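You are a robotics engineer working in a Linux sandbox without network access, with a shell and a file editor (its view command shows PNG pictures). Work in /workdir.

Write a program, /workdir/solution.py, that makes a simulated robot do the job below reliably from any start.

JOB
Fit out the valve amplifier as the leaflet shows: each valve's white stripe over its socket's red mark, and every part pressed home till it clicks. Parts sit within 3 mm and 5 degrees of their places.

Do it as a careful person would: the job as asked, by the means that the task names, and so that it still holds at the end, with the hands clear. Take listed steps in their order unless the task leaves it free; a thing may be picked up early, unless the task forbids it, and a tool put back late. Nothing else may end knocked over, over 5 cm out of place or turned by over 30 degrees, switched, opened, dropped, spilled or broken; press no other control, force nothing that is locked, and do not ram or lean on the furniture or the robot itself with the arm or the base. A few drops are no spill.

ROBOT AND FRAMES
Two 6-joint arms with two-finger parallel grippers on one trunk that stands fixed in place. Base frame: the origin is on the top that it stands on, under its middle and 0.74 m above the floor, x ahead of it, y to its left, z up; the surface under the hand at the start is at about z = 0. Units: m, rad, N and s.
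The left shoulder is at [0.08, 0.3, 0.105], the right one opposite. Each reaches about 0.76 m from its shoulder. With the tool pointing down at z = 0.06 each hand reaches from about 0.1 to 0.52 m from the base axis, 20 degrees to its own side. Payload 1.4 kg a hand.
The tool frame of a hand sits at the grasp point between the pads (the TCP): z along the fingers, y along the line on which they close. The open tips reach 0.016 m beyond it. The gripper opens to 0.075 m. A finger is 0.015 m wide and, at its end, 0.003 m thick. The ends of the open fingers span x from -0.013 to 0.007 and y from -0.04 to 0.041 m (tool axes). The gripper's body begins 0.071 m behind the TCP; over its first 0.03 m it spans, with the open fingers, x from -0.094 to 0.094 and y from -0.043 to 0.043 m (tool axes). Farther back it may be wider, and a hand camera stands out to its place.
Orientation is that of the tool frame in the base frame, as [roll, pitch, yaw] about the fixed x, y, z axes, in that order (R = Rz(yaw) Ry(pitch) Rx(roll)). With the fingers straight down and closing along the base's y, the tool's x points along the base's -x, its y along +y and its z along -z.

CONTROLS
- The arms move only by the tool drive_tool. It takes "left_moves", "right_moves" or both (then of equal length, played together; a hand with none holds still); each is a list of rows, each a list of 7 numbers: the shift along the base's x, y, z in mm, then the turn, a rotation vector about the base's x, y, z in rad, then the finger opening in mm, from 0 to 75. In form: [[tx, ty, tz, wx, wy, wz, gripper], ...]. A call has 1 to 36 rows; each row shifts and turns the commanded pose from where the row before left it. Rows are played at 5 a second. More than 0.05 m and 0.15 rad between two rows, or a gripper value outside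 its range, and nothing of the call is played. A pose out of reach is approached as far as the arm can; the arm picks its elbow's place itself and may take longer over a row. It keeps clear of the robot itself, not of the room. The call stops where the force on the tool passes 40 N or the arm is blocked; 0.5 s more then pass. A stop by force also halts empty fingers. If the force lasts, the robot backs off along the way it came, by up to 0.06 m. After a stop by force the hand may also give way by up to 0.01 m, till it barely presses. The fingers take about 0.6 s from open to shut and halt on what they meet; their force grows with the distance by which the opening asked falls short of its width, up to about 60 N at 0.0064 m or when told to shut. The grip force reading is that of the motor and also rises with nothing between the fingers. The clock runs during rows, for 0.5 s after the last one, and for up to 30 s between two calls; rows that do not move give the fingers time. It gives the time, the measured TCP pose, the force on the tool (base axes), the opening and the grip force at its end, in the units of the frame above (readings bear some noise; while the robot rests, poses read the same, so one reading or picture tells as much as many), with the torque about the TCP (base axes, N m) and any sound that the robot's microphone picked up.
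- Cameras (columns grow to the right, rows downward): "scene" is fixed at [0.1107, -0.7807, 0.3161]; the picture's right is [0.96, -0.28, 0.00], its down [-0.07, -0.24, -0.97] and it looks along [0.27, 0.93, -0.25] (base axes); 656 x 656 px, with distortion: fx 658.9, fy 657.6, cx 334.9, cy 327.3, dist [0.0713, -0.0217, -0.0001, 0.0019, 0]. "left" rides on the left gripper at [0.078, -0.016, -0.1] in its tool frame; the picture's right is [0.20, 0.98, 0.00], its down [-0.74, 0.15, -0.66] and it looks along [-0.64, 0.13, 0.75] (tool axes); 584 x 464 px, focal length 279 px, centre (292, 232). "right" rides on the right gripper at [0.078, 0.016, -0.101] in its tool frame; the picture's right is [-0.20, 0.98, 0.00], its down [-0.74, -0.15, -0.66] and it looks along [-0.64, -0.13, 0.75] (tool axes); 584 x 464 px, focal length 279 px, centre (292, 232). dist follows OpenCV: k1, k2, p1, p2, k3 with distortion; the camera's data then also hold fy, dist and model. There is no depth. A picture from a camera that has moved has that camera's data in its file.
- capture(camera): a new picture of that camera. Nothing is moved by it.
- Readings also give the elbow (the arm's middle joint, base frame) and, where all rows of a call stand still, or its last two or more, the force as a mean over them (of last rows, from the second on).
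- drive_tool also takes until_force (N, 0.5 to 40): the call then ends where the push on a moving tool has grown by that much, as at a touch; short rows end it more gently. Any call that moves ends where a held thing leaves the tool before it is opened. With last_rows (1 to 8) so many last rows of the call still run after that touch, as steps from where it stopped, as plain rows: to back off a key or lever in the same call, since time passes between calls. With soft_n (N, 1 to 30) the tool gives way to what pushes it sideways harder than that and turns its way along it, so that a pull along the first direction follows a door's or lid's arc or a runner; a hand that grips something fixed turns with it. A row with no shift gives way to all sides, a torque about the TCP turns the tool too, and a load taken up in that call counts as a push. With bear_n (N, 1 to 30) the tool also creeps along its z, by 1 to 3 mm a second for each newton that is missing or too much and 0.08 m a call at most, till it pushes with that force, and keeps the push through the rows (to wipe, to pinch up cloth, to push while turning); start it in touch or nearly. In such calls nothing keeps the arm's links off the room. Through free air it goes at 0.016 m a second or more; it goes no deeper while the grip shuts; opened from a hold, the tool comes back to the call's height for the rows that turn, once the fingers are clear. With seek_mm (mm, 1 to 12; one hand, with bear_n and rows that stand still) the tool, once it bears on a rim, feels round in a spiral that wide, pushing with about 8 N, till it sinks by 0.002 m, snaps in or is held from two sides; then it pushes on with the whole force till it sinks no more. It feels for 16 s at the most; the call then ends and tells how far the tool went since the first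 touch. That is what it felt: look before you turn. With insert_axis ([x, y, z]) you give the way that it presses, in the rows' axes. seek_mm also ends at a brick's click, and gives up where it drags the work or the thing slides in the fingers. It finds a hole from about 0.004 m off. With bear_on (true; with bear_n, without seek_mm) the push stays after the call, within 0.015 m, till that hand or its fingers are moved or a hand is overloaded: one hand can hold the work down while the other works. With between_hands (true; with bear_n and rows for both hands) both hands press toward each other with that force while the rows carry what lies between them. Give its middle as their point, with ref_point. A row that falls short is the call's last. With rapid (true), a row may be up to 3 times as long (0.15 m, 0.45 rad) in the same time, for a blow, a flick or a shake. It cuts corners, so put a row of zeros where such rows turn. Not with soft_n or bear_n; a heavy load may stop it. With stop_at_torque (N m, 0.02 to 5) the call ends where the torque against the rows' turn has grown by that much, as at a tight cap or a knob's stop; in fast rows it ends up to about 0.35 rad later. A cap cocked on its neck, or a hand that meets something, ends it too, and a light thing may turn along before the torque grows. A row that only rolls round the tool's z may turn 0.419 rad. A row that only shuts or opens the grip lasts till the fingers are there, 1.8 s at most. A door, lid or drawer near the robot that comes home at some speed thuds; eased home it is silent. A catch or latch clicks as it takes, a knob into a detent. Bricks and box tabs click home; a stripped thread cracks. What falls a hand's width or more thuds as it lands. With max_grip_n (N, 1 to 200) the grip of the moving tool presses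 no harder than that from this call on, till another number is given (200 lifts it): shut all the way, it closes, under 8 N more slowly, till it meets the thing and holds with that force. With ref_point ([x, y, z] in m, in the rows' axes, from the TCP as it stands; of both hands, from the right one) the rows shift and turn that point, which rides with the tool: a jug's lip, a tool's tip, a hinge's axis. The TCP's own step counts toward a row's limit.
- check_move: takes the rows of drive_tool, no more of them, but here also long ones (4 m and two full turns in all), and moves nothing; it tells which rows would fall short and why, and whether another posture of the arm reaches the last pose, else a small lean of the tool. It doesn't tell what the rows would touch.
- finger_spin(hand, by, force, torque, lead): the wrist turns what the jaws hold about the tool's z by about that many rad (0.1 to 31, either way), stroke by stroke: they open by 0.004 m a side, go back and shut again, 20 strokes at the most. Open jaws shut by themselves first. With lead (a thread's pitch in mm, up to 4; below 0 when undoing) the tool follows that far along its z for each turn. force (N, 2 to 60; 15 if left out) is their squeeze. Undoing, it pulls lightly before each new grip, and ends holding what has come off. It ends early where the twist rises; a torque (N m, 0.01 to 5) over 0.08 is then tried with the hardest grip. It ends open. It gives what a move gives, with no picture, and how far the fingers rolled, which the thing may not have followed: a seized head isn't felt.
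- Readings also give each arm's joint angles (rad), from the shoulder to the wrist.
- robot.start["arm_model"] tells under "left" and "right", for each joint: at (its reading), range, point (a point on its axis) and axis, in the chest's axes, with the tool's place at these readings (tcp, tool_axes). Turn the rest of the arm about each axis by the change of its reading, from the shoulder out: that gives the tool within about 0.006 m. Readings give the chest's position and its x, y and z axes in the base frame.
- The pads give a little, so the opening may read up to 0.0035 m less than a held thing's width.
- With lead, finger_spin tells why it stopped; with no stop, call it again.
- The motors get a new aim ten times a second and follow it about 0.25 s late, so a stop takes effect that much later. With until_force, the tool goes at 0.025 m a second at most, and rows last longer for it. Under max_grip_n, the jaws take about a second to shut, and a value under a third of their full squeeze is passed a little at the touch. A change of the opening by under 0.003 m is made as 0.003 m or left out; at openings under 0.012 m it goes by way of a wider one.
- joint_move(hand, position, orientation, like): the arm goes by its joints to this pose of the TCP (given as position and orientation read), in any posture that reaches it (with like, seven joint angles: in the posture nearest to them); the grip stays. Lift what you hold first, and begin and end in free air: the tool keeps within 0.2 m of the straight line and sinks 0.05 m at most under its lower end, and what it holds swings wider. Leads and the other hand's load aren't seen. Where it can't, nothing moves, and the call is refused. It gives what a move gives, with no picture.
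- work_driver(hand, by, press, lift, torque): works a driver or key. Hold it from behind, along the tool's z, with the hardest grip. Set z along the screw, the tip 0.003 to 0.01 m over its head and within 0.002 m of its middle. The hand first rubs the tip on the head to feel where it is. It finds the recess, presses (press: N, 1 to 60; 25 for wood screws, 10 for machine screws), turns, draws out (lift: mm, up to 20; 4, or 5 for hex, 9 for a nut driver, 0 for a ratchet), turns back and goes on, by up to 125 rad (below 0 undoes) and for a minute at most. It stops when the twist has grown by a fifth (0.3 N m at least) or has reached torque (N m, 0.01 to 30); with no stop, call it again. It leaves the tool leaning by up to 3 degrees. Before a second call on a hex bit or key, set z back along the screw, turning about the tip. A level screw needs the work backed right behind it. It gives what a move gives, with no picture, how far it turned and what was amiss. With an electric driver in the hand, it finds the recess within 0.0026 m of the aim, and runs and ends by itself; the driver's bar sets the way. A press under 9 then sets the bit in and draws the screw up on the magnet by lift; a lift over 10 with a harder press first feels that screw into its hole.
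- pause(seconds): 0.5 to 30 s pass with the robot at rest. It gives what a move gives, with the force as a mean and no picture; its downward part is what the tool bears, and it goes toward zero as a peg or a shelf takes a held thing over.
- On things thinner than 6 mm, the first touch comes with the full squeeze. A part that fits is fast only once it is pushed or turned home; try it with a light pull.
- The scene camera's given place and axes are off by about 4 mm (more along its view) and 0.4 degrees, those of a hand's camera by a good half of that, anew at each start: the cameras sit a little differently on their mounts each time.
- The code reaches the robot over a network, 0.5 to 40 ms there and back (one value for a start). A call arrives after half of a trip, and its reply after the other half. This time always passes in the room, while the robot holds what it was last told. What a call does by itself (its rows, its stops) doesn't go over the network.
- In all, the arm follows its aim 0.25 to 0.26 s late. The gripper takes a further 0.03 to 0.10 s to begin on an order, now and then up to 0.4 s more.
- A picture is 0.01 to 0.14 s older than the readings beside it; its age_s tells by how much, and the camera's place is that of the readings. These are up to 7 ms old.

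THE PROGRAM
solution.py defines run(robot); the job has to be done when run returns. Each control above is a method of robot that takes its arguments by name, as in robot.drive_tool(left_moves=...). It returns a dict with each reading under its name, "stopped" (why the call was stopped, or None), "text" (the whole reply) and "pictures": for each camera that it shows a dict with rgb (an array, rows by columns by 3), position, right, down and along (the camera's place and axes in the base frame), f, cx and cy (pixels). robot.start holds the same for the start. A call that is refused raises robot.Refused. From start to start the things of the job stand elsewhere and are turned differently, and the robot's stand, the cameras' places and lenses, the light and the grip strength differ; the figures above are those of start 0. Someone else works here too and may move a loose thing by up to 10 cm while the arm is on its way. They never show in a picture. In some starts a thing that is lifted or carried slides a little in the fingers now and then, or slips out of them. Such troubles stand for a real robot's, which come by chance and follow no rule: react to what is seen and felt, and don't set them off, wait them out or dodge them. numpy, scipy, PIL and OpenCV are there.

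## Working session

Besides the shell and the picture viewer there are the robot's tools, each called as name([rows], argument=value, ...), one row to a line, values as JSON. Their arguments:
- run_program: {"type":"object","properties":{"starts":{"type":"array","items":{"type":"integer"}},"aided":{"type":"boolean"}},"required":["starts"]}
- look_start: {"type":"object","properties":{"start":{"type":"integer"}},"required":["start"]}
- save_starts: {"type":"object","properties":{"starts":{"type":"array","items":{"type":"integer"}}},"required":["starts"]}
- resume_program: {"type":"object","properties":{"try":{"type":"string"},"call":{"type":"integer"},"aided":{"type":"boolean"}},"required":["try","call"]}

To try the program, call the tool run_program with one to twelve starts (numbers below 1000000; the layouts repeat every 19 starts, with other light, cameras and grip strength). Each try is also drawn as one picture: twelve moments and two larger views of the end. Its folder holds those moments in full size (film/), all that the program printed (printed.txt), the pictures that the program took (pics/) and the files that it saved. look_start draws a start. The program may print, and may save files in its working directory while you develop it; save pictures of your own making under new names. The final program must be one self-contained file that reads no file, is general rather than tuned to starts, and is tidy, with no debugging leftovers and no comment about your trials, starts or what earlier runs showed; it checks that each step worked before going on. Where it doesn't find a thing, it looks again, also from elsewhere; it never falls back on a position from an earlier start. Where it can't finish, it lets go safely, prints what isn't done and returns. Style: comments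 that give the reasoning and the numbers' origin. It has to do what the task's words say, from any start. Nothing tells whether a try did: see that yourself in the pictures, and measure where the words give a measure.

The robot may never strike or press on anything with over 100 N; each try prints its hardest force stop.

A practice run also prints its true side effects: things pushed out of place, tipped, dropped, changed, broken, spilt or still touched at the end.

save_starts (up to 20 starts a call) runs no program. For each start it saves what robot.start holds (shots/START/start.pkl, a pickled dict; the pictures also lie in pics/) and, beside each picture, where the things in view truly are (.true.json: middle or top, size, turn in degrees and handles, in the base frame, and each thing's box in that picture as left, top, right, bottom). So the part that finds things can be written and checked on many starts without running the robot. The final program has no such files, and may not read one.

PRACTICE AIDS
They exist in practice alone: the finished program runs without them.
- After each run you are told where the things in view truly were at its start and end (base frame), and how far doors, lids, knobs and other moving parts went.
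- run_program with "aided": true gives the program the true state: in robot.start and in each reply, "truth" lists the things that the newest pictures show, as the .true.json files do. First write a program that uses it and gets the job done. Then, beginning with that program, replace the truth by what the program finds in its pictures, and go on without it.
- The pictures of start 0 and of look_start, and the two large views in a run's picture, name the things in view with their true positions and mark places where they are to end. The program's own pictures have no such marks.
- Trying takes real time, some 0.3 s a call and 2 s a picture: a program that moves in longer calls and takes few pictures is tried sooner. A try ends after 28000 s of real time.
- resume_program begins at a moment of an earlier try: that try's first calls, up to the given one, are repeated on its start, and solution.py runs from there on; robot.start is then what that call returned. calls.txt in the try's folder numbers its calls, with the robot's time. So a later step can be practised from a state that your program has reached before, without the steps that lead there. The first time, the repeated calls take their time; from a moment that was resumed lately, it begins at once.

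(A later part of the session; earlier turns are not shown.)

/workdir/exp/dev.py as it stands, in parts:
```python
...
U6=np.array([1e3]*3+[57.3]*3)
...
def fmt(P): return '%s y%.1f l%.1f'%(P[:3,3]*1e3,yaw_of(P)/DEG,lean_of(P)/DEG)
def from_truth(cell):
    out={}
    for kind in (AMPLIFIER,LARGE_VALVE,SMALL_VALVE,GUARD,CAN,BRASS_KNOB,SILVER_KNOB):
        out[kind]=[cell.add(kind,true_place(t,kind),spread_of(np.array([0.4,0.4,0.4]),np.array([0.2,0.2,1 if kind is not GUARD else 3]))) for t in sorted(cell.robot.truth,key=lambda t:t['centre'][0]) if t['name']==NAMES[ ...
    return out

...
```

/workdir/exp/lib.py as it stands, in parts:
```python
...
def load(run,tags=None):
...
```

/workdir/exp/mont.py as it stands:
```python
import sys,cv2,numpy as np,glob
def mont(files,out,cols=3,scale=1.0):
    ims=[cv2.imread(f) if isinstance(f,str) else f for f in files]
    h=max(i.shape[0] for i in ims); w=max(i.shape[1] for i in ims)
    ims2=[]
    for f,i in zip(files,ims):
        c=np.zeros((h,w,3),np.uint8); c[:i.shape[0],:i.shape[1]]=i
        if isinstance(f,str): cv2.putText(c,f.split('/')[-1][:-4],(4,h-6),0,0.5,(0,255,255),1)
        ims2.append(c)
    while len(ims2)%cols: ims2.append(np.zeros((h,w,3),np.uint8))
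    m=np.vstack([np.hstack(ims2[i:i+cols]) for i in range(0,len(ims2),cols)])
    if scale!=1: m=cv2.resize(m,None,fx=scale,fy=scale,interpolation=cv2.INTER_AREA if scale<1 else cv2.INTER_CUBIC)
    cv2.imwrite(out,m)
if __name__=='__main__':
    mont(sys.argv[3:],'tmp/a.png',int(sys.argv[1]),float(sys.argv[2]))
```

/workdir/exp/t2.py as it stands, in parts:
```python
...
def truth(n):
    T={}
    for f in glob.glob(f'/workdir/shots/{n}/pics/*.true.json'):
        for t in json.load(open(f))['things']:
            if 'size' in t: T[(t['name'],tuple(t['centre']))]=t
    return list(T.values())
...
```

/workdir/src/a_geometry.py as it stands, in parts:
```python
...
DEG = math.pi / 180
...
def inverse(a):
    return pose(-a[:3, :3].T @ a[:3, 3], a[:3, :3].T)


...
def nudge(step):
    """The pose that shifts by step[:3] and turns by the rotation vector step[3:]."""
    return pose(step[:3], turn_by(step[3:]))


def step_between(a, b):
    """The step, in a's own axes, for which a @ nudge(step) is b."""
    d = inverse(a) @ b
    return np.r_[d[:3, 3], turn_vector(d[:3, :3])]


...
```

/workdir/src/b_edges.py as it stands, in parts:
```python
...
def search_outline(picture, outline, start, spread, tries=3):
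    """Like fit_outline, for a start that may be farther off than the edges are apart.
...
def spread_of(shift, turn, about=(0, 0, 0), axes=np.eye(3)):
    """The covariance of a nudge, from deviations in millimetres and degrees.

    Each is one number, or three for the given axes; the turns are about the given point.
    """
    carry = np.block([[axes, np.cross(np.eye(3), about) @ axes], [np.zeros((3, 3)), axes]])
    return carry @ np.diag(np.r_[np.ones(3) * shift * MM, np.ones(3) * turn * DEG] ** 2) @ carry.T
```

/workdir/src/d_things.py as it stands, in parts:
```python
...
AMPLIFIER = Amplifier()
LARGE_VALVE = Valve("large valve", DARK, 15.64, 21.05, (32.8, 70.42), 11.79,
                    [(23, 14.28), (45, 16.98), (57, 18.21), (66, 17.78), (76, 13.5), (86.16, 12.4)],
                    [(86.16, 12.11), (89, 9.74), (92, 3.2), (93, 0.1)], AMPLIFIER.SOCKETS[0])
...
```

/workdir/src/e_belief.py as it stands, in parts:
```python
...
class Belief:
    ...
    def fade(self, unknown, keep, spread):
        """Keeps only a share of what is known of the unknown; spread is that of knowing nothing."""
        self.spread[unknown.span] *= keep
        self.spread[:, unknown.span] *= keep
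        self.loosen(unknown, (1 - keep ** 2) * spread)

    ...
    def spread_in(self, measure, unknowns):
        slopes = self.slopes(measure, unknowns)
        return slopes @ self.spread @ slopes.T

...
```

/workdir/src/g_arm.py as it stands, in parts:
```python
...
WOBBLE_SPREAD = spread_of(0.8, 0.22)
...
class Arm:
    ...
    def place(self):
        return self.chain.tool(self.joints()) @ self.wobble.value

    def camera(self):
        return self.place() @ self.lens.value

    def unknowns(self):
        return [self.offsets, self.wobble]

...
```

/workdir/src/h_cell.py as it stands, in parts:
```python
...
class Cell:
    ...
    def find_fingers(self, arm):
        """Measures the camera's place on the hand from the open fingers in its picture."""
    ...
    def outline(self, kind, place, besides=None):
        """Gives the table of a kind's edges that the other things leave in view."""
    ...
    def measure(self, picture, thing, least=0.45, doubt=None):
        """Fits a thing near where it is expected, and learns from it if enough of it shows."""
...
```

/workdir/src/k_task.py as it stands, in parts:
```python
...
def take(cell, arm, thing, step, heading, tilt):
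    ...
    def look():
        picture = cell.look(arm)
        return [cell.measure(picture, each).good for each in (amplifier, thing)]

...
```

```bash
cd /workdir && cat src/g_arm.py src/h_cell.py src/i_plan.py
```

```text
# ---------------------------------------------------------------- an arm

class Trouble(Exception):
    """A step did not work out; the text says what was seen or felt."""


# How far the joints' readings and the camera's mount are off at the outset, and what is left
# over when both are known. That rest changes with the posture.
OFFSET_SPREAD = np.diag((np.array([1.0, 1.2, 1.0, 2.0, 1.5, 3.0]) * DEG) ** 2)
LENS_SPREAD = spread_of(2.2, 0.3)
WOBBLE_SPREAD = spread_of(0.8, 0.22)
WIDE_OPEN = 75 * MM


# N m a radian that a joint pushes with when it trails its aim, from pushes against a fixed thing.
STIFFNESS = np.array([80.0, 80.0, 80.0, 10.5, 10.5, 10.5])


class Arm:
    """Joint angles are true ones, as far as they are known, except read and aim: the motors' own."""

    def __init__(self, cell, side):
        self.cell, self.side, self.sign = cell, side, 1 if side == "left" else -1
        self.chain = Chain(cell.state, side)
        self.base = self.chain.points[0] * [1, 1, 0]
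        self.take_readings()
        mount = inverse(self.chain.tool(self.read)) @ Picture(cell.state["pictures"][side]).read
        self.offsets = cell.belief.add(np.zeros(6), OFFSET_SPREAD)
        self.wobble = cell.belief.add(np.eye(4), WOBBLE_SPREAD)
        self.lens = cell.belief.add(mount, LENS_SPREAD)
        self.palm = palm_balls(mount[:3, 3])
        self.aim, self.lag = self.read, np.zeros(6)
        self.order, self.load = WIDE_OPEN, None

    def reading(self, name):
        return np.array(self.cell.state[f"{self.side}_{name}"])

    def take_readings(self):
        """The tool's pose is given more finely than the joints, so these are worked out from it."""
        tool = pose(self.reading("position"), Rotation.from_euler("xyz", self.reading("orientation")).as_matrix())
        self.read = self.chain.solve(tool, self.reading("joint angles")[self.chain.real])[0][0]

    def opening(self):
        return float(self.reading("gripper_width"))

    def joints(self):
        return self.read + self.offsets.value

    def place(self):
        return self.chain.tool(self.joints()) @ self.wobble.value

    def camera(self):
        return self.place() @ self.lens.value

    def unknowns(self):
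        return [self.offsets, self.wobble]

    def solve(self, goals, seeds=None):
        """Joint angles for true tool poses, and the angle left to a joint's end (-1: not met)."""
        joints, met = self.chain.solve(goals, seeds)
        return joints, np.where(met, self.chain.slack(joints - self.offsets.value), -1.0)

    def balls(self, joints, opening):
        """Centres and radii of balls that fill the arm: fingers first, then palm, then links."""
        links = self.chain.links(joints)
        tool = links[..., 5, :, :] @ self.chain.rest_tool
        hand = np.vstack([finger_balls(opening), self.palm])
        centres = [hand[:, :3] @ np.swapaxes(tool[..., :3, :3], -1, -2) + tool[..., None, :3, 3]]
        at = self.chain.pivots(links)
        axis = links[..., 4, :3, :3] @ self.chain.axes[4]
        # The wrist's two motors, the forearm, and the outer part of the upper arm.
        wrist = [at[..., 4, :] + 0.035 * axis, at[..., 4, :], (at[..., 3, :] + at[..., 4, :]) / 2]
        bones = [at[..., a, :] + share * (at[..., b, :] - at[..., a, :])
                 for a, b in ((3, 2), (2, 1)) for share in np.linspace(0, 0.85, 6)]
        centres.append(np.stack(wrist + bones, -2))
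        return np.concatenate(centres, -2), np.r_[hand[:, 3], np.full(len(wrist), 0.036), np.full(len(bones), 0.045)]

    def play(self, aims, rest=1, **options):
        """Aims the motors at these postures, one to a row. Returns why the arm stopped, if it did."""
        before = self.read
        tools = self.chain.tool(np.array([self.aim, *aims]))
        rows = [np.r_[(b[:3, 3] - a[:3, 3]) / MM, turn_vector(b[:3, :3] @ a[:3, :3].T)] for a, b in zip(tools, tools[1:])]
        rows = [[float(x) for x in (*row, self.order / MM)] for row in rows + [np.zeros(6)] * rest]
        for first in range(0, len(rows), 36):
            moves = {f"{self.side}_moves": rows[first:first + 36]}
            state = self.cell.take(self.cell.robot.drive_tool(**moves, **options))
            stop = state["stopped"] or next((key for key in state if "out of reach" in key), None)
            if stop:
                break
        self.aim = self.read if stop else np.array([self.aim, *aims])[-1]
        keep = 0.97 * math.exp(-length(self.read - before))
        self.cell.belief.fade(self.wobble, keep, WOBBLE_SPREAD)
        self.wobble.value = nudge(keep * step_between(np.eye(4), self.wobble.value))
        return stop

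    def aims_for(self, goals):
        goals = np.asarray(goals) @ inverse(self.wobble.value)
        return self.chain.solve(goals, self.joints())[0] - self.offsets.value + self.lag

    def note_lag(self, share):
        """Friction leaves the joints a little off by chance; a load keeps them off. Averaging tells which."""
        self.lag = self.lag + share * (self.aim - self.read - self.lag)

    def follow(self, corners, pace=35 * MM):
        """Goes by the joints through these postures, slowly at the two ends."""
        corners = np.array([self.aim, *(np.array(corners) - self.offsets.value + self.lag)])
        path = np.vstack([np.linspace(a, b, 2 + int(np.abs(b - a).max() / 0.02)) for a, b in zip(corners, corners[1:])])
        tools = self.chain.tool(path)
        turns = length(turn_vector(tools[1:, :3, :3] @ tools[:-1, :3, :3].transpose(0, 2, 1)))
        way = np.r_[0, np.cumsum(np.maximum(length(np.diff(tools[:, :3, 3], axis=0)), 0.3 * turns) + 1e-9)]
        speeds = np.r_[0.4, 0.8, np.ones(int(way[-1] / pace)), 0.8, 0.4]
        marks = way[-1] * np.cumsum(speeds) / speeds.sum()
        stop = self.play(np.array([np.interp(marks, way, angles) for angles in path.T]).T)
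        if not stop:
            self.note_lag(0.3)
        return stop

    def go(self, goal, pace=12 * MM):
        """Goes straight to a true pose of the tool."""
        here = self.place()
        step = step_between(here, goal)
        count = max(1, math.ceil(max(length(step[:3]), 0.3 * length(step[3:])) / pace))
        stop = self.play(self.aims_for([here @ nudge(step * (i + 1) / count) for i in range(count)]))
        if not stop:
            self.note_lag(0.3)
        return stop

    def settle(self, goal, point, within):
        """Closes in on a pose till a point of the tool's frame is within that distance sideways.

        A wiggle that dies away leaves each joint near the middle of its play in friction.
        """
        for _ in range(5):
            miss = apply(self.place(), point) - apply(goal, point)
            if length(miss[:2]) < within and abs(miss[2]) < 1 * MM + within:
                return
            aim = self.aims_for(goal)[0]
            wiggle = 0.007 * np.array([1, 1, -1, 1, 1, 1])
            if self.play([aim + share * wiggle for share in (1, 1, -0.8, -0.8, 0.5, 0.5, -0.3, -0.3, 0)]):
                return
            self.note_lag(0.6)

    def lead(self, joints, force):
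        """How far the aims have to lead for the TCP to push straight down with this force.

        The wrist is far softer than the shoulder. A push that is simply aimed lower tips the hand
        and shoves it outward.
        """
        return -force * self.chain.slopes(self.chain.links(joints))[..., 2] / STIFFNESS

    def fingers(self, opening, **options):
        self.order = opening
        return self.play([], rest=2, **options)


# ---------------------------------------------------------------- the work cell

# The error that all edges of one fit have in common, from what the outlines leave out.
FIT_NOISE = spread_of(0.25, 0.1)


class Cell:
    def __init__(self, robot):
        self.robot, self.state = robot, robot.start
        self.belief, self.things = Belief(), []
        self.arms = [Arm(self, "left"), Arm(self, "right")]

    def take(self, state):
        self.state = state
        for arm in self.arms:
            arm.take_readings()
        return state

    def other(self, arm):
        return self.arms[1 - self.arms.index(arm)]

    def add(self, kind, place, spread):
        self.things.append(Thing(self.belief, kind, place, spread))
        return self.things[-1]

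    def look(self, arm):
        picture = Picture(self.robot.capture(camera=arm.side)["pictures"][arm.side])
        picture.arm = arm
        mask_own_hand(picture, arm.lens.value, arm.opening())
        return picture

    def find_fingers(self, arm):
        """Measures the camera's place on the hand from the open fingers in its picture."""
        picture = Picture(self.robot.capture(camera=arm.side)["pictures"][arm.side])

        def table(eye):
            out = Outline(eye)
            OpenFingers().draw(out)
            return out.table()

        def seen():
            return inverse(arm.lens.value)
        fit = search_outline(picture, table, seen(), self.belief.spread_in(seen, [arm.lens]))
        if fit.share > 0.6:
            self.belief.learn(seen, [arm.lens], fit, spread_of(0.4, 0.5))

    def outline(self, kind, place, besides=None):
        """Gives the table of a kind's edges that the other things leave in view."""
        back = inverse(place)
        screens = kind.cores + [solid.moved(back) for thing in self.things if thing is not besides
                                for solid in thing.solids()]

        def table(eye):
            out = Outline(eye)
            kind.draw(out)
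            return out.table(screens)
        return table

    def measure(self, picture, thing, least=0.45, doubt=None):
        """Fits a thing near where it is expected, and learns from it if enough of it shows."""
        arm = picture.arm
        unknowns = list(dict.fromkeys(arm.unknowns() + [arm.lens] + thing.unknowns()))

        def seen():
            return inverse(arm.camera()) @ thing.place()
        spread = 2 * self.belief.spread_in(seen, unknowns) + spread_of(1.0, 0.5)
        fit = search_outline(picture, self.outline(thing.kind, thing.place(), thing), seen(), spread)
        fit.surprise = step_between(seen(), fit.place)
        fit.good = fit.share >= least and fit.found >= 25
        if fit.good:
            self.belief.learn(seen, unknowns, fit, FIT_NOISE)
        return fit


# ---------------------------------------------------------------- free ways

def solid_balls(solid):
    """Balls that stand for a carried cylinder: along its axis, and small ones round its two rims."""
    radius, small = solid.half[0], 3 * MM
    ring = (radius - small) * np.array([[math.cos(a), math.sin(a)] for a in np.arange(8) * 45 * DEG])
    rows = [[x, y, z, small] for x, y in ring for z in (small, solid.height - small)]
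    rows += [[0, 0, z, radius] for z in np.arange(radius, solid.height - radius, radius / 2)]
    rows = np.array(rows)
    return np.c_[apply(solid.place, rows[:, :3]), rows[:, 3]]


class Room:
    """What an arm has to keep clear of, as things stand now."""

    # Clutter that is not part of the job goes unseen. Away from the places where it works, the
    # hand therefore keeps above the height of the job's own things.
    CLUTTER = 0.15

    def __init__(self, cell, arm, opening=None, besides=(), work=(), carrying=True):
        self.arm, self.opening = arm, arm.opening() if opening is None else opening
        self.solids = [solid for thing in cell.things if thing is not arm.load and thing not in besides
                       for solid in thing.solids()]
        self.work = np.reshape(work, (-1, 3))
        other = cell.other(arm)
        centres, radii = other.balls(other.joints(), other.opening())
        big = radii > 10 * MM
        self.neighbour = centres[big], radii[big]
        self.load = np.zeros((0, 4))
        if arm.load and carrying:
            self.load = np.vstack([solid_balls(solid.moved(arm.load.own.value)) for solid in arm.load.kind.solids])

    def gap(self, joints):
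        """The least clearance in each posture."""
        centres, radii = self.arm.balls(joints, self.opening)
        tool = self.arm.chain.tool(joints)
        load = self.load[:, :3] @ np.swapaxes(tool[:, :3, :3], 1, 2) + tool[:, None, :3, 3]
        centres, radii = np.concatenate([load, centres], 1), np.r_[self.load[:, 3], radii]
        # The fingertips have to come close to the table for a knob, so it counts as 8 mm lower.
        gaps = centres[..., 2] + 8 * MM * (radii < 5 * MM)
        if len(self.work):
            away = length(centres[..., None, :2] - self.work[:, :2]).min(-1)
            gaps[:, :-6] -= np.clip(away[:, :-6] - 0.15, 0, self.CLUTTER)
        for solid in self.solids:
            reach = solid.place[2, 3] + solid.height + 0.09
            low = centres[..., 2] < reach
            gaps[low] = np.minimum(gaps[low], solid.distance(centres[low]))
        big = radii > 10 * MM
        apart = length(centres[:, big, None] - self.neighbour[0]) - radii[big, None] - self.neighbour[1]
        # The robot itself refuses to bring its arms nearer than about this.
        return np.minimum((gaps - radii).min(1), apart.min((1, 2)) - 0.04)

    def free(self, a, b, margin):
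        path = np.linspace(a, b, 2 + int(np.abs(b - a).max() / 0.04))
        return bool(self.gap(path).min() >= margin)

    def route(self, start, goal, margin):
        """Postures that lead from start to goal with the margin kept, or None.

        The straight way by the joints is tried first, then ways by one or two high postures.
        """
        margin = min(margin, self.gap(np.array([start, goal])).min() - 1 * MM)
        if self.free(start, goal, margin):
            return [goal]
        random = np.random.default_rng(0)
        middles = start + random.uniform(0, 1, (400, 1)) * (goal - start)
        middles += random.normal(size=(400, 6)) * [0.3, 0.4, 0.4, 0.4, 0.25, 0.3] * random.uniform(0.2, 1.5, (400, 1))
        middles = middles[self.arm.chain.slack(middles - self.arm.offsets.value) > 0.08]
        middles = middles[self.gap(middles) > margin + 10 * MM]
        middles = middles[np.argsort(length(middles - start) + length(middles - goal))]
        firsts, lasts = [], []
        for middle in middles[:80]:
            first, last = self.free(start, middle, margin), self.free(middle, goal, margin)
            if first and last:
                return [middle, goal]
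            firsts += [middle] * first
            lasts += [middle] * last
        for first in firsts[:8]:
            for last in lasts[:8]:
                if self.free(first, last, margin):
                    return [first, last, goal]
        return None
```

```bash
cd /workdir && cat src/j_grasp.py src/k_task.py exp/dev.py exp/e3.py exp/sim.py exp/t2.py exp/lib.py
```

```text
# ---------------------------------------------------------------- how to hold a part

class Step:
    """One part of the leaflet: its seat on the amplifier and how it gets there (millimetres).

    grip is the TCP's height on the part; mouth is how far above its seat the part meets its
    guide, and clear how far above its seat it is free of everything.
    """

    def __init__(self, name, kind, seat, grip, mouth, clear, tilt):
        self.name, self.kind, self.seat = name, kind, upright(*np.array(seat) * MM)
        self.grip, self.mouth, self.clear, self.tilt = grip * MM, mouth * MM, clear * MM, tilt * DEG
        self.keyed = isinstance(kind, Valve)
        self.opening = min(WIDE_OPEN, (2 * kind.widest + 22) * MM)
        self.release = (2 * kind.widest + 9) * MM


def leaflet():
    amp = AMPLIFIER
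    y, top, deck = amp.SOCKET_Y, amp.SOCKET_TOP, amp.DECK
    return [Step("first large valve", LARGE_VALVE, (-68, y, top), 60, 14, 14, 30),
            Step("second large valve", LARGE_VALVE, (68, y, top), 60, 14, 14, 30),
            Step("small valve", SMALL_VALVE, (0, y, top), 47, 14, 14, 30),
            Step("shield can", CAN, (0, y, deck), 72, 16, 80, 30),
            Step("first guard", GUARD, (-68, y, deck), 109, 16, 109, 35),
            Step("second guard", GUARD, (68, y, deck), 109, 16, 109, 35),
            Step("balance knob", BRASS_KNOB, (-amp.SHAFT_X, amp.SHAFT_Y, deck + 3), 19, 12, 12, 20),
            Step("volume knob", SILVER_KNOB, (amp.SHAFT_X, amp.SHAFT_Y, deck + 3), 19, 12, 12, 20)]


# The grasps that are weighed: every tilt with every heading, the latter counted from a yaw.
TILTS, HEADINGS = np.meshgrid(np.arange(-20, 81, 5) * DEG, np.arange(0, 360, 10) * DEG, indexing="ij")
# The hardest push that is planned for: push fits need up to 30 N, and the robot stops at 40 N.
FIRM = 33.0


def grasp_costs(cell, arm, foot, grip, rise, opening, besides, push=0.0):
    """How awkward it is to hold a thing that stands at foot, and to rise from there, by grasp.

    Infinite where a joint would come to its end or the hand would touch something.
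    """
    turns = tool_turn(HEADINGS.ravel() + yaw_of(foot), TILTS.ravel())
    costs = np.zeros(len(turns))
    room = Room(cell, arm, opening, besides, carrying=False)
    for lift in (0, rise, rise / 2):
        left = np.flatnonzero(np.isfinite(costs))
        joints, slack = arm.solve(poses(foot[:3, 3] + (grip + lift) * UP, turns[left]))
        if push and not lift:
            slack = np.minimum(slack, 0.05 + arm.chain.slack(joints - arm.offsets.value + arm.lead(joints, push)))
        gap = np.zeros(len(left))
        gap[slack > 0.06] = room.gap(joints[slack > 0.06])
        cost = np.clip(1 - slack / 0.3, 0, 1) ** 2 + 3 * np.clip(1 - gap / (18 * MM), 0, 1) ** 2
        costs[left] = np.where(gap > 2 * MM, np.maximum(costs[left], cost), np.inf)
    return costs.reshape(TILTS.shape)


class Grasp:
    """The best way for an arm to take a thing to its seat.

    A valve has to be turned by just so much on the way. Where the arm can't do that, twist is
    the angle by which the valve is first to be turned on its stand, from twist_heading on.
    """

    def __init__(self, cell, arm, thing, step):
        self.arm, self.twist = arm, 0.0
        foot, seat = thing.place(), cell.amplifier.place() @ step.seat
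        above = (thing.kind.height + 30) * MM - step.grip
        picks = grasp_costs(cell, arm, foot, step.grip, above, step.opening, [thing])
        seats = grasp_costs(cell, arm, seat, step.grip, step.clear + 20 * MM, step.release, [thing], FIRM)
        seats = seats + ((TILTS - step.tilt) / (45 * DEG)) ** 2
        count = HEADINGS.shape[1]
        if step.keyed:
            # The camera is on the side that the hand comes from, and should have the stripe in view.
            seats = seats + 0.3 * (np.sin(HEADINGS) < 0.5)
            costs, twist = picks + seats, 0
            for stroke in range(1 - count // 2, count // 2 + 1):
                sweep = np.max([np.roll(picks, -k * np.sign(stroke), 1) for k in range(abs(stroke) + 1)], 0)
                sweep = sweep + ((TILTS - step.tilt) / (45 * DEG)) ** 2
                after = np.roll(picks, -stroke, 1) + seats + 1.5 + 0.5 * sweep.min()
                if after.min() < costs.min():
                    costs, twist, best = after, stroke, np.unravel_index(np.argmin(sweep), sweep.shape)
            if twist:
                self.twist = twist * 2 * math.pi / count
                self.twist_tilt, self.twist_heading = TILTS[best], HEADINGS[best] + yaw_of(foot)
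            best = np.unravel_index(np.argmin(costs), costs.shape)
            self.heading, self.seat_heading = HEADINGS[best] + yaw_of(foot) + self.twist, HEADINGS[best]
        else:
            costs = picks + seats.min(1, keepdims=True)
            best = np.unravel_index(np.argmin(costs), costs.shape)
            self.heading, self.seat_heading = HEADINGS[best] + yaw_of(foot), HEADINGS[0, np.argmin(seats[best[0]])]
        self.cost, self.tilt = costs[best], TILTS[best]


# ---------------------------------------------------------------- taking and seating a part

GRIP_FORCE = 45.0


def heading_of(tool):
    return math.atan2(-tool[0, 1], tool[1, 1])


def raised(place, by):
    return pose(by * UP) @ place


def travel(cell, arm, goal, margin=15 * MM):
    joints, slack = arm.solve(goal)
    room = Room(cell, arm, work=[arm.place()[:3, 3], goal[:3, 3]])
    route = room.route(arm.joints(), joints[0], margin) if slack[0] > 0 else None
    if route is None:
        raise Trouble(f"the {arm.side} arm has no free way")
    stop = arm.follow(route)
    if stop:
        raise Trouble(stop)


def park(cell, arm):
    """Puts an arm high up on its own side, out of the other's way."""
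    goal = pose(arm.base + [0.2, 0.1 * arm.sign, 0.27], tool_turn(25 * DEG * arm.sign, 30 * DEG))
    if length(arm.place()[:3, 3] - goal[:3, 3]) > 20 * MM:
        travel(cell, arm, goal)


def in_hand_spread(thing, shift, turn):
    """Deviations in tool axes, about the TCP."""
    tool = inverse(thing.own.value)
    return spread_of(np.array(shift), np.array(turn), tool[:3, 3], tool[:3, :3])


def take(cell, arm, thing, step, heading, tilt):
    def hold(lift):
        return pose(thing.place()[:3, 3] + (step.grip + lift) * UP, tool_turn(heading, tilt))
    above = (thing.kind.height + 30) * MM - step.grip
    arm.order = step.opening
    travel(cell, arm, hold(above))
    if not cell.measure(cell.look(arm), thing).good:
        raise Trouble(f"the {step.name} is not where it was")
    arm.go(hold(above - 10 * MM))
    arm.go(hold(8 * MM))
    cell.measure(cell.look(arm), thing)
    arm.settle(hold(0), np.zeros(3), 0.8 * MM)
    own = inverse(arm.place()) @ thing.place()
    arm.fingers(0, max_grip_n=GRIP_FORCE)
    # The pads centre the part between them.
    own[1, 3] -= apply(own, step.grip * UP)[1]
    thing.bearer, thing.own.value, arm.load = arm, own, thing
    cell.belief.reset(thing.own, own, in_hand_spread(thing, (1.5, 0.6, 1.5), (2.5, 2.5, 2.5)))
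    arm.go(raised(arm.place(), 30 * MM))
    cell.measure(cell.look(arm), thing)


def feel_in(arm, goal, depth, reach):
    """Lowers the part by depth from goal, stirring, and leaves it under a light push."""
    count = 20
    share = (np.arange(count) + 1) / count
    radius = reach * np.minimum(1, 3 * (1 - share))
    angle = 2 * math.pi * np.arange(count) / 5
    goals = [pose([r * math.cos(a), r * math.sin(a), -depth * s]) @ goal for r, a, s in zip(radius, angle, share)]
    return arm.play(arm.aims_for(goals) + np.outer(share ** 2, arm.lead(arm.read, 3.0)), rest=2)


def press(cell, arm):
    """Pushes straight down, harder step by step, till the part clicks. Then eases off."""
    start, clicked = arm.chain.tool(arm.read), False

    def push(force, rows):
        sunk = arm.chain.tool(arm.read)[2, 3] - start[2, 3]
        joints = arm.chain.solve(raised(start, sunk), arm.read)[0][0]
        return arm.play(np.linspace(arm.aim, joints + arm.lead(joints, force), rows + 1)[1:], rest=2)
    for force in np.arange(8.0, FIRM + 1, 5):
        stop = push(force, 3)
        clicked = clicked or bool(cell.state.get("heard"))
        if clicked or stop:
            break
    push(0.0, 7)
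    arm.play(np.linspace(arm.aim, arm.read, 3)[1:])
    return clicked


def seat(cell, arm, thing, step, heading):
    amplifier = cell.amplifier

    def goal(height):
        tool = inverse(thing.own.value)
        yaw = 0.0 if step.keyed else heading - heading_of(tool)
        return amplifier.place() @ step.seat @ upright(0, 0, height, yaw) @ tool

    def look():
        picture = cell.look(arm)
        return [cell.measure(picture, each).good for each in (amplifier, thing)]

    def height():
        return (inverse(amplifier.place() @ step.seat) @ thing.place())[2, 3]
    travel(cell, arm, goal(step.clear + 20 * MM))
    cell.belief.loosen(thing.own, in_hand_spread(thing, (1, 0.2, 1), (1, 2, 1)))
    look()
    if step.clear > step.mouth:
        arm.settle(goal(step.clear + 8 * MM), thing.own.value[:3, 3], 1 * MM)
        look()
    for attempt in range(8):
        arm.go(goal(step.mouth + 6 * MM), pace=6 * MM)
        look()
        arm.settle(goal(step.mouth + 2.5 * MM), thing.own.value[:3, 3], 0.5 * MM)
        feel_in(arm, goal(step.mouth + 2.5 * MM), 6 * MM, 1.5 * MM)
        cell.belief.loosen(thing.own, in_hand_spread(thing, (0.3, 0.1, 0.3), (0.5, 1, 0.5)))
        look()
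        if height() < step.mouth - 2.2 * MM:
            break
    clicked = press(cell, arm)
    look()
    arm.fingers(step.release)
    arm.load, thing.bearer = None, amplifier
    cell.belief.reset(thing.own, step.seat @ upright(0, 0, 0, yaw_of(inverse(amplifier.place()) @ arm.place() @ thing.own.value)), spread_of(0.5, 1))
    arm.go(raised(arm.place(), (thing.kind.height + 30) * MM - step.grip))
    return clicked
import pickle, time as _time
np.set_printoptions(precision=1,suppress=True,linewidth=200)
_LOG=open('log.txt','w')
def say(*a): print(*a,file=_LOG,flush=True)
def overlay(picture,items,S=2,gamma=0.7):
    im=cv2.resize(((picture.rgb[...,::-1]/255)**gamma*255).astype(np.uint8),None,fx=S,fy=S,interpolation=cv2.INTER_CUBIC)
    for table,place in items:
        s=EdgeSearch(picture,table,place,3)
        if not len(s.points): continue
        gap,tr=s.pull(s.shift(place),0.8)
        for p,t in zip(s.pixels,tr):
            cv2.circle(im,tuple(np.rint(((p+0.5)*S-0.5)*8).astype(int)),8,(0,255,0) if t>0.6 else (0,0,255),-1,cv2.LINE_AA,3)
    return np.ascontiguousarray(im[::-1,::-1])
U6=np.array([1e3]*3+[57.3]*3)
class Spy:
    def __init__(s,robot): s.r=robot; s.start=robot.start; s.n=0; s.loud=True; s.truth=robot.start.get('truth'); s.pics=[]; s.last=robot.start
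    def __getattr__(s,name):
        def call(**k):
            r=getattr(s.r,name)(**k); s.n+=1
            if r.get('truth'): s.truth=r['truth']
            if name=='capture': s.pics.append((s.n,k['camera'],r,s.last))
            else:
                s.last=r
                h='left' if 'left_moves' in k or k.get('hand')=='left' else 'right'
                extra={a:b for a,b in r.items() if not a.startswith(('left_','right_','chest')) and 'joints allow' not in a and a not in('text','time','truth','pictures','stops so far') and b}
                (s.loud or extra) and say('  #%d'%s.n,h[0],len(k.get(h+'_moves',[])),np.array(r[h+'_position'])*1e3,'F',np.array(r.get(h+'_mean force',r[h+'_wrist_force'])),'w%.1f'%(r[h+'_gripper_width']*1e3),extra or '')
            return r
        return call
    def save(s): pickle.dump(s.pics,open('log.pkl','wb'))
NAMES={'amplifier':'valve amplifier','large valve':'large valve','small valve':'small valve','guard':'valve guard','shield can':'shield can','brass knob':'balance knob','silver knob':'volume knob'}
def true_place(t,kind):
    z=t['foot_top_z'][0]+(0.014 if isinstance(kind,Valve) else 0)
    return upright(*t['centre'][:2],z,t['yaw']*DEG)
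def truth_of(cell,thing):
    c=[t for t in cell.robot.truth or [] if t['name']==NAMES[thing.kind.name]]
    if not c: return None
    t=min(c,key=lambda t: length(np.array(t['centre'][:2])-thing.place()[:2,3]))
    return t
def fmt(P): return '%s y%.1f l%.1f'%(P[:3,3]*1e3,yaw_of(P)/DEG,lean_of(P)/DEG)
def from_truth(cell):
    out={}
    for kind in (AMPLIFIER,LARGE_VALVE,SMALL_VALVE,GUARD,CAN,BRASS_KNOB,SILVER_KNOB):
        out[kind]=[cell.add(kind,true_place(t,kind),spread_of(np.array([0.4,0.4,0.4]),np.array([0.2,0.2,1 if kind is not GUARD else 3]))) for t in sorted(cell.robot.truth,key=lambda t:t['centre'][0]) if t['name']==NAMES[kind.name]]
    return out

_measure=Cell.measure
def _m(cell,p,t,*a,**k):
    f=_measure(cell,p,t,*a,**k); tr=truth_of(cell,t) if t.kind.name in NAMES else None
    rel=''
    if t.bearer is not None and getattr(cell,'step',None) is not None: rel='rel '+fmt(inverse(cell.amplifier.place()@cell.step.seat)@t.place())
    if hasattr(f,'surprise'): say('  see #%d'%cell.robot.n,p.arm.side[0],t.kind.name[:9],'%.2f %.0f'%(f.share,f.found),'' if f.good else 'BAD','sur',f.surprise*U6,fmt(t.place()),rel,('| T %s %s %s'%(np.rint(np.array(tr['centre'][:2]+tr['foot_top_z'])*1e3),tr['yaw'],tr['tilt'])) if tr and t.kind is not AMPLIFIER else '')
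    p.items=getattr(p,'items',[])+[(cell.outline(t.kind,t.place(),t)(inverse(f.place)[:3,3]),f.place)]
    cv2.imwrite('ov_%03d.jpg'%cell.robot.n,overlay(p,p.items))
    return f
Cell.measure=_m
def rise(cell):
    for arm in cell.arms:
        p=arm.place(); az=math.atan2(p[1,3]-arm.base[1],p[0,3]-arm.base[0])
        arm.go(pose(p[:3,3]*[1,1,0]+[0,0,0.24],tool_turn(az,32*DEG)),pace=0.025)
def view_of(cell,arm,target,dist,heading,tilt,up=0.4):
    R=tool_turn(heading,tilt); m=arm.lens.value
    d=unit(R@m[:3,:3]@[0,-up,1])
    return pose(np.array(target)-d*dist-R@m[:3,3],R)
def bearing(arm,p): return math.atan2(p[1]-arm.base[1],p[0]-arm.base[0])
def run(robot):
    robot=Spy(robot); cell=Cell(robot); L,R=cell.arms
    try:
        T=from_truth(cell); amp=cell.amplifier=T[AMPLIFIER][0]
        rise(cell)
        for arm in (R,L): park(cell,arm); cell.find_fingers(arm)
        c=amp.place()[:3,3]+[0,0,0.06]
        for arm in (R,L):
            b=bearing(arm,c)
            for dh,tilt,dist in ((0,25,0.28),(30,30,0.26)):
                travel(cell,arm,view_of(cell,arm,c,dist,b+dh*DEG,tilt*DEG)); cell.measure(cell.look(arm),amp)
            park(cell,arm)
        for step in leaflet():
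            thing=T[step.kind].pop(0); cell.step=step
            g=min([Grasp(cell,arm,thing,step) for arm in cell.arms],key=lambda g:g.cost)
            say('=====',step.name,g.arm.side,'cost %.1f tilt %.0f heading %.0f seat %.0f'%(g.cost,g.tilt/DEG,g.heading/DEG,g.seat_heading/DEG))
            park(cell,cell.other(g.arm))
            take(cell,g.arm,thing,step,g.heading,g.tilt)
            say('clicked',seat(cell,g.arm,thing,step,g.seat_heading))
        for arm in cell.arms: park(cell,arm)
    finally:
        robot.save()
from lib import *
from t2 import truth
exec(open('/workdir/exp/dev.py').read().replace("open('log.txt','w')","sys.stdout").split('def overlay')[0]); 
_d=open('/workdir/exp/dev.py').read(); exec(_d[_d.index('U6='):])
class Fake:
    def __init__(s,n):
        s.start=pickle.load(open(f'/workdir/shots/{n}/start.pkl','rb')); s.truth=truth(n)
def make(n):
    cell=Cell(Fake(n)); T=from_truth(cell); cell.amplifier=T[AMPLIFIER][0]
    for arm in cell.arms: arm.read=arm.solve(pose([0.26,0.40*arm.sign,0.27],tool_turn(25*DEG*arm.sign,30*DEG)))[0][0]
    return cell,T
if __name__=='__main__':
  import time
  for n in range(19):
    cell,T=make(n); out=[]; t=time.time()
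    for step in leaflet():
        if not T[step.kind]: out.append('?'); continue
        thing=T[step.kind].pop(0)
        gs=[Grasp(cell,arm,thing,step) for arm in cell.arms]; g=min(gs,key=lambda g:g.cost)
        out.append('%s%.1f t%d%s'%(g.arm.side[0],g.cost,round(g.tilt/DEG),' tw%d'%round(g.twist/DEG) if g.twist else ''))
        thing.bearer=cell.amplifier; thing.own.value=step.seat
    print(n,'%4d'%(yaw_of(cell.amplifier.place())/DEG),' | '.join(out),'%.0fs'%(time.time()-t),flush=True)
from lib import *
import json,time
def truth(n):
    T={}
    for f in glob.glob(f'/workdir/shots/{n}/pics/*.true.json'):
        for t in json.load(open(f))['things']:
            if 'size' in t: T[(t['name'],tuple(t['centre']))]=t
    return list(T.values())
if __name__=='__main__':
  for n in range(19):
    st=pickle.load(open(f'shots/{n}/start.pkl','rb')); T=truth(n)
    amp=[t for t in T if t['name']=='valve amplifier'][0]; A=upright(*amp['centre'][:2],0,amp['yaw']*DEG)
    ch=Chain(st,'right')
    az,th=[a.ravel() for a in np.meshgrid(np.arange(-90,150,5)*DEG,np.arange(0,91,5)*DEG)]
    out=[]
    for x in (-68,68):
        p=apply(A,[x*MM,-0.004,0]); ok=np.ones(len(az),bool)
        for z in (0.155,0.28):
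            q,met=ch.solve(poses(p+[0,0,z],tool_turn(az,th))); ok&=met&(ch.slack(q)>0.06)
        out.append('r=%.2f th %s az %s'%(length(p[:2]-[0.06,-0.3]),np.rint(np.array([th[ok].min(),th[ok].max()])/DEG) if ok.any() else None,np.rint(np.array([az[ok].min(),az[ok].max()])/DEG) if ok.any() else None))
    k=[t['centre'] for t in T if t['name']=='volume knob']
    print(n,amp['centre'][:2],amp['yaw'],out,k,[t['centre'][:2] for t in T if t['name']=='guard tray'],[t['centre'][:2] for t in T if t['name']=='washing basket'])
import glob,sys,pickle
sys.path.insert(0,'/workdir/exp')
from mont import mont
for _f in sorted(glob.glob('/workdir/src/[a-z]_*.py')):
    exec(compile(open(_f).read(),_f,'exec'))
np.set_printoptions(precision=3,suppress=True,linewidth=200)
def overlay(picture,items,S=2,crop=None,flip=False,gamma=0.7):
    im=cv2.resize(((picture.rgb[...,::-1]/255)**gamma*255).astype(np.uint8),None,fx=S,fy=S,interpolation=cv2.INTER_CUBIC)
    allp=[]
    for table,place in items:
        s=EdgeSearch(picture,table,place,3)
        if not len(s.points): continue
        gap,tr=s.pull(s.shift(place),0.8)
        for p,t in zip(s.pixels,tr):
            cv2.circle(im,tuple(np.rint(((p+0.5)*S-0.5)*8).astype(int)),8,(0,255,0) if t>0.6 else (0,0,255),-1,cv2.LINE_AA,3)
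        allp.append(s.pixels)
    if crop is True and allp:
        p=np.vstack(allp); lo=np.maximum(p.min(0)-12,0); hi=p.max(0)+12; crop=(*lo,*hi)
    if crop not in (None,True):
        x0,y0,x1,y1=[int(c*S) for c in crop]; im=im[y0:y1,x0:x1]
    return np.ascontiguousarray(im[::-1,::-1]) if flip else im
def read_tool(last,h): return pose(last[h+'_position'],Rotation.from_euler('xyz',last[h+'_orientation']).as_matrix())
def load(run,tags=None):
    out=[]
    for tag,c,r,last in pickle.load(open(glob.glob(f'/workdir/runs/{run}*/log.pkl')[0],'rb')):
        if tags and tag not in tags: continue
        p=Picture(r['pictures'][c]); p.truth=r.get('truth'); p.last=last; p.tag=tag; p.cam=c
        if c!='scene':
            p.tool=read_tool(last,c); p.mount=inverse(p.tool)@p.read; mask_own_hand(p,p.mount,last[c+'_gripper_width'])
        out.append(p)
    return out
```

View /workdir/runs/011_start10/ov_018.jpg

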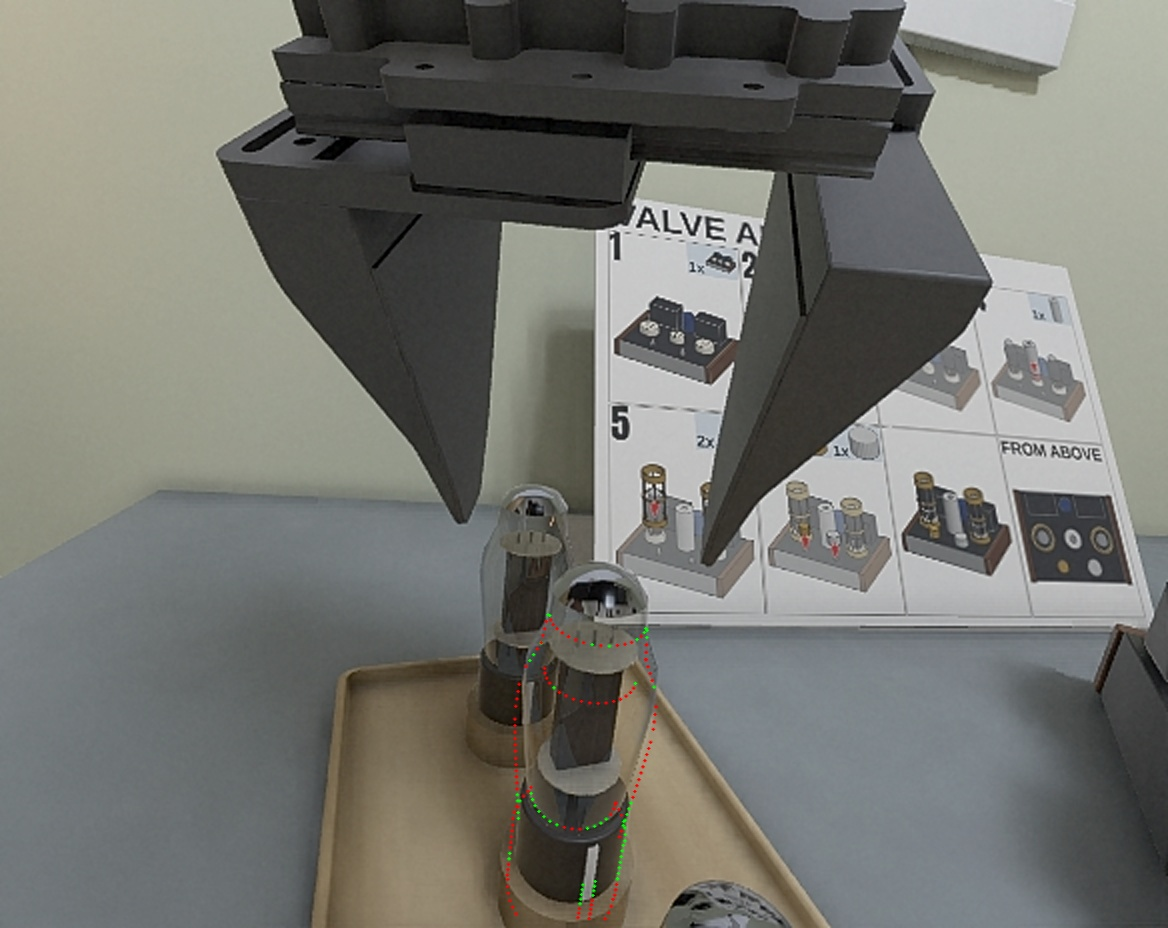

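```bash
cd /workdir && cat > exp/rp1.py <<'EOF'
from lib import *
import sys
_d=open('/workdir/exp/dev.py').read().replace("open('log.txt','w')","sys.stdout").replace("cv2.imwrite('ov_%03d.jpg'","cv2.imwrite('/workdir/tmp/ov_%03d.jpg'"); exec(_d)
from t2 import truth
class Fake:
    def __init__(s,n):
        s.start=pickle.load(open(f'/workdir/shots/{n}/start.pkl','rb')); s.truth=truth(n); s.n=0
    def capture(s,camera): return s.r
R=Fake(10); cell=Cell(R); T=from_truth(cell); amp=cell.amplifier=T[AMPLIFIER][0]
for n,cam,r,last in pickle.load(open('runs/011_start10/log.pkl','rb')):
    R.r=r; R.n=n; cell.take(last); arm=cell.arms[cam=='right']
    cell.belief.fade(arm.wobble,0.3,WOBBLE_SPREAD); arm.wobble.value=nudge(0.3*step_between(np.eye(4),arm.wobble.value))
    if n<7:
        m=arm.lens.value.copy(); cell.find_fingers(arm); print(cam,step_between(m,arm.lens.value)*U6)
    elif n<17: cell.measure(cell.look(arm),amp); print(cam,arm.offsets.value/DEG,np.sqrt(np.diag(cell.belief.spread)[arm.offsets.span])/DEG, arm.read/DEG)
    else:
        t=T[LARGE_VALVE][0]; p=cell.look(arm)
        S=cell.belief.spread_in(lambda: inverse(arm.camera())@t.place(),arm.unknowns()+[arm.lens]+t.unknowns())
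        print(np.sqrt(np.diag(S))*U6, arm.read/DEG)
        seen=inverse(arm.camera())@t.place()
        for t in T[LARGE_VALVE]:
          seen=inverse(arm.camera())@t.place()
          for k in (1,2,3,5):
            f=search_outline(p,cell.outline(t.kind,t.place(),t),seen,S*k*k+spread_of(1.0,0.5)); print(k,f.share,f.found,fmt(arm.camera()@f.place),fmt(t.place()))
EOF
python3 exp/rp1.py
```

```text
right [-0.5 -2.2 -2.2  0.1 -0.   0.1]
left [ 0.4 -1.2  1.3  0.  -0.  -0. ]
  see #8 r amplifier 0.83 635  sur [ 5.1  9.3  5.   1.3 -2.1  1. ] [325.  83.   0.] y-45.4 l0.1  
right [-0.7 -0.1  0.6  0.6 -1.6  1.5] [0.4 0.4 0.7 0.5 0.6 1.1] [55.7 15.1 69.2 70.8 90.2  0.3]
  see #10 r amplifier 0.83 565  sur [-0.1 -0.6 -0.9 -0.2  0.  -0.2] [325.  83.   0.] y-45.1 l0.1  
right [-0.8 -0.1  0.6  0.6 -1.8  1.1] [0.3 0.4 0.6 0.5 0.4 0.8] [ 46.8  15.9  73.4  65.4  73.4 -36.6]
  see #13 l amplifier 0.87 484  sur [-11.3  -5.5 -10.6  -3.2   2.4   1.7] [325.1  83.1   0. ] y-45.9 l0.2  
left [ 1.9 -1.3 -0.1 -1.   1.9 -1.6] [0.5 0.4 0.5 0.4 0.6 0.9] [ 40.  -13.3  98.1  70.   90.    0.7]
  see #15 l amplifier 0.89 546  sur [ 0.1  2.1  1.9 -0.3 -0.1  0. ] [325.1  83.    0. ] y-46.1 l0.3  
left [ 2.1 -1.1 -0.  -1.2  1.9 -1.7] [0.3 0.4 0.4 0.4 0.4 0.7] [ 51.8  -9.6 102.3  67.2 108.4  41.6]
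[1.8 1.6 1.2 0.5 0.4 1.1] [-23.4  -4.5 109.6  50.   65.5 -34.8]
1 0.19952863627293496 26.53730862430035 [376.6 382.7  17.4] y-81.6 l1.0 [376. 380.  19.] y-81.0 l0.0
2 0.2552305938071871 36.49797491442776 [378.1 372.5  18.2] y-80.3 l0.3 [376. 380.  19.] y-81.0 l0.0
3 0.7628505642557836 135.78740043752947 [385.7 369.4  20.1] y-81.8 l0.5 [376. 380.  19.] y-81.0 l0.0
5 0.7634602730739533 135.89592860716368 [385.8 369.3  19.9] y-81.9 l0.6 [376. 380.  19.] y-81.0 l0.0
1 0.10110714118878203 10.46458911303894 [446.4 390.3  20.8] y-81.0 l0.2 [446. 391.  19.] y-81.0 l0.0
2 0.6293490070950366 83.70341794363986 [453.4 379.8  21.6] y-83.4 l1.3 [446. 391.  19.] y-81.0 l0.0
3 0.6232379948308604 83.20227230991986 [455.4 379.6  19.8] y-83.4 l0.7 [446. 391.  19.] y-81.0 l0.0
5 0.6014592654085037 85.10648605530328 [455.9 379.6  19.3] y-83.3 l0.7 [446. 391.  19.] y-81.0 l0.0
```

```bash
cd /workdir && cat runs/011_start10/printed.txt | tail -30; cat runs/011_start10/calls.txt | cut -c1-200; python3 - <<'EOF'
import pickle
for n,cam,r,last in pickle.load(open('runs/011_start10/log.pkl','rb')):
    print(n,cam,r['pictures'][cam].get('age_s'),[(t['name'],t['centre']) for t in r['truth'] if 'valve' in t['name']])
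EOF
python3 exp/mont.py 2 1 runs/011_start10/pics/000_left.png runs/011_start10/pics/007_left.png runs/011_start10/pics/016_left.png runs/011_start10/pics/019_left.png
```

```text
Traceback (most recent call last):
  File "solution.py", line 1385, in run
    take(cell,g.arm,thing,step,g.heading,g.tilt)
    ~~~~^^^^^^^^^^^^^^^^^^^^^^^^^^^^^^^^^^^^^^^^
  File "solution.py", line 1221, in take
    raise Trouble(f"the {step.name} is not where it was")
<run_path>.Trouble: the first large valve is not where it was
1 2.4 s drive_tool
2 4.7 s drive_tool
3 7.2 s drive_tool
4 7.2 s capture
5 9.7 s drive_tool
6 9.7 s capture
7 13.9 s drive_tool
8 13.9 s capture
9 16.5 s drive_tool
10 16.5 s capture
11 21.4 s drive_tool
12 24.8 s drive_tool
13 24.8 s capture
14 27.4 s drive_tool
15 27.4 s capture
16 30.9 s drive_tool
17 34.4 s drive_tool
18 34.4 s capture
4 right 0.035 [('valve amplifier', [0.325, 0.083, 0.048]), ('large valve', [0.446, 0.391, 0.059]), ('large valve', [0.376, 0.38, 0.059]), ('small valve', [0.307, 0.369, 0.044]), ('valve guard', [0.48, -0.145, 0.062]), ('valve guard', [0.4, -0.145, 0.062]), ('valve tray', [0.342, 0.374, 0.01])]
6 left 0.026 [('valve amplifier', [0.325, 0.083, 0.048]), ('large valve', [0.446, 0.391, 0.059]), ('large valve', [0.376, 0.38, 0.059]), ('small valve', [0.307, 0.369, 0.044]), ('valve guard', [0.48, -0.145, 0.062]), ('valve guard', [0.4, -0.145, 0.062]), ('valve tray', [0.342, 0.374, 0.01])]
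8 right 0.033 [('valve amplifier', [0.325, 0.083, 0.048]), ('large valve', [0.446, 0.391, 0.059]), ('large valve', [0.376, 0.38, 0.059]), ('small valve', [0.307, 0.369, 0.044]), ('valve guard', [0.48, -0.145, 0.062]), ('valve guard', [0.4, -0.145, 0.062]), ('valve tray', [0.342, 0.374, 0.01])]
10 right 0.041 [('valve amplifier', [0.325, 0.083, 0.048]), ('large valve', [0.446, 0.391, 0.059]), ('large valve', [0.376, 0.38, 0.059]), ('small valve', [0.307, 0.369, 0.044]), ('valve guard', [0.48, -0.145, 0.062]), ('valve guard', [0.4, -0.145, 0.062]), ('valve tray', [0.342, 0.374, 0.01])]
13 left 0.053 [('valve amplifier', [0.325, 0.083, 0.048]), ('large valve', [0.446, 0.391, 0.059]), ('large valve', [0.376, 0.38, 0.059]), ('small valve', [0.307, 0.369, 0.044]), ('valve guard', [0.48, -0.145, 0.062]), ('valve guard', [0.4, -0.145, 0.062]), ('valve tray', [0.342, 0.374, 0.01])]
15 left 0.028 [('valve amplifier', [0.325, 0.083, 0.048]), ('large valve', [0.446, 0.391, 0.059]), ('large valve', [0.376, 0.38, 0.059]), ('small valve', [0.307, 0.369, 0.044]), ('valve guard', [0.48, -0.145, 0.062]), ('valve guard', [0.4, -0.145, 0.062]), ('valve tray', [0.342, 0.374, 0.01])]
18 left 0.04 [('valve amplifier', [0.325, 0.083, 0.048]), ('large valve', [0.446, 0.391, 0.059]), ('large valve', [0.376, 0.38, 0.059]), ('small valve', [0.307, 0.369, 0.044]), ('valve guard', [0.48, -0.145, 0.062]), ('valve guard', [0.4, -0.145, 0.062]), ('valve tray', [0.342, 0.374, 0.01])]
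```

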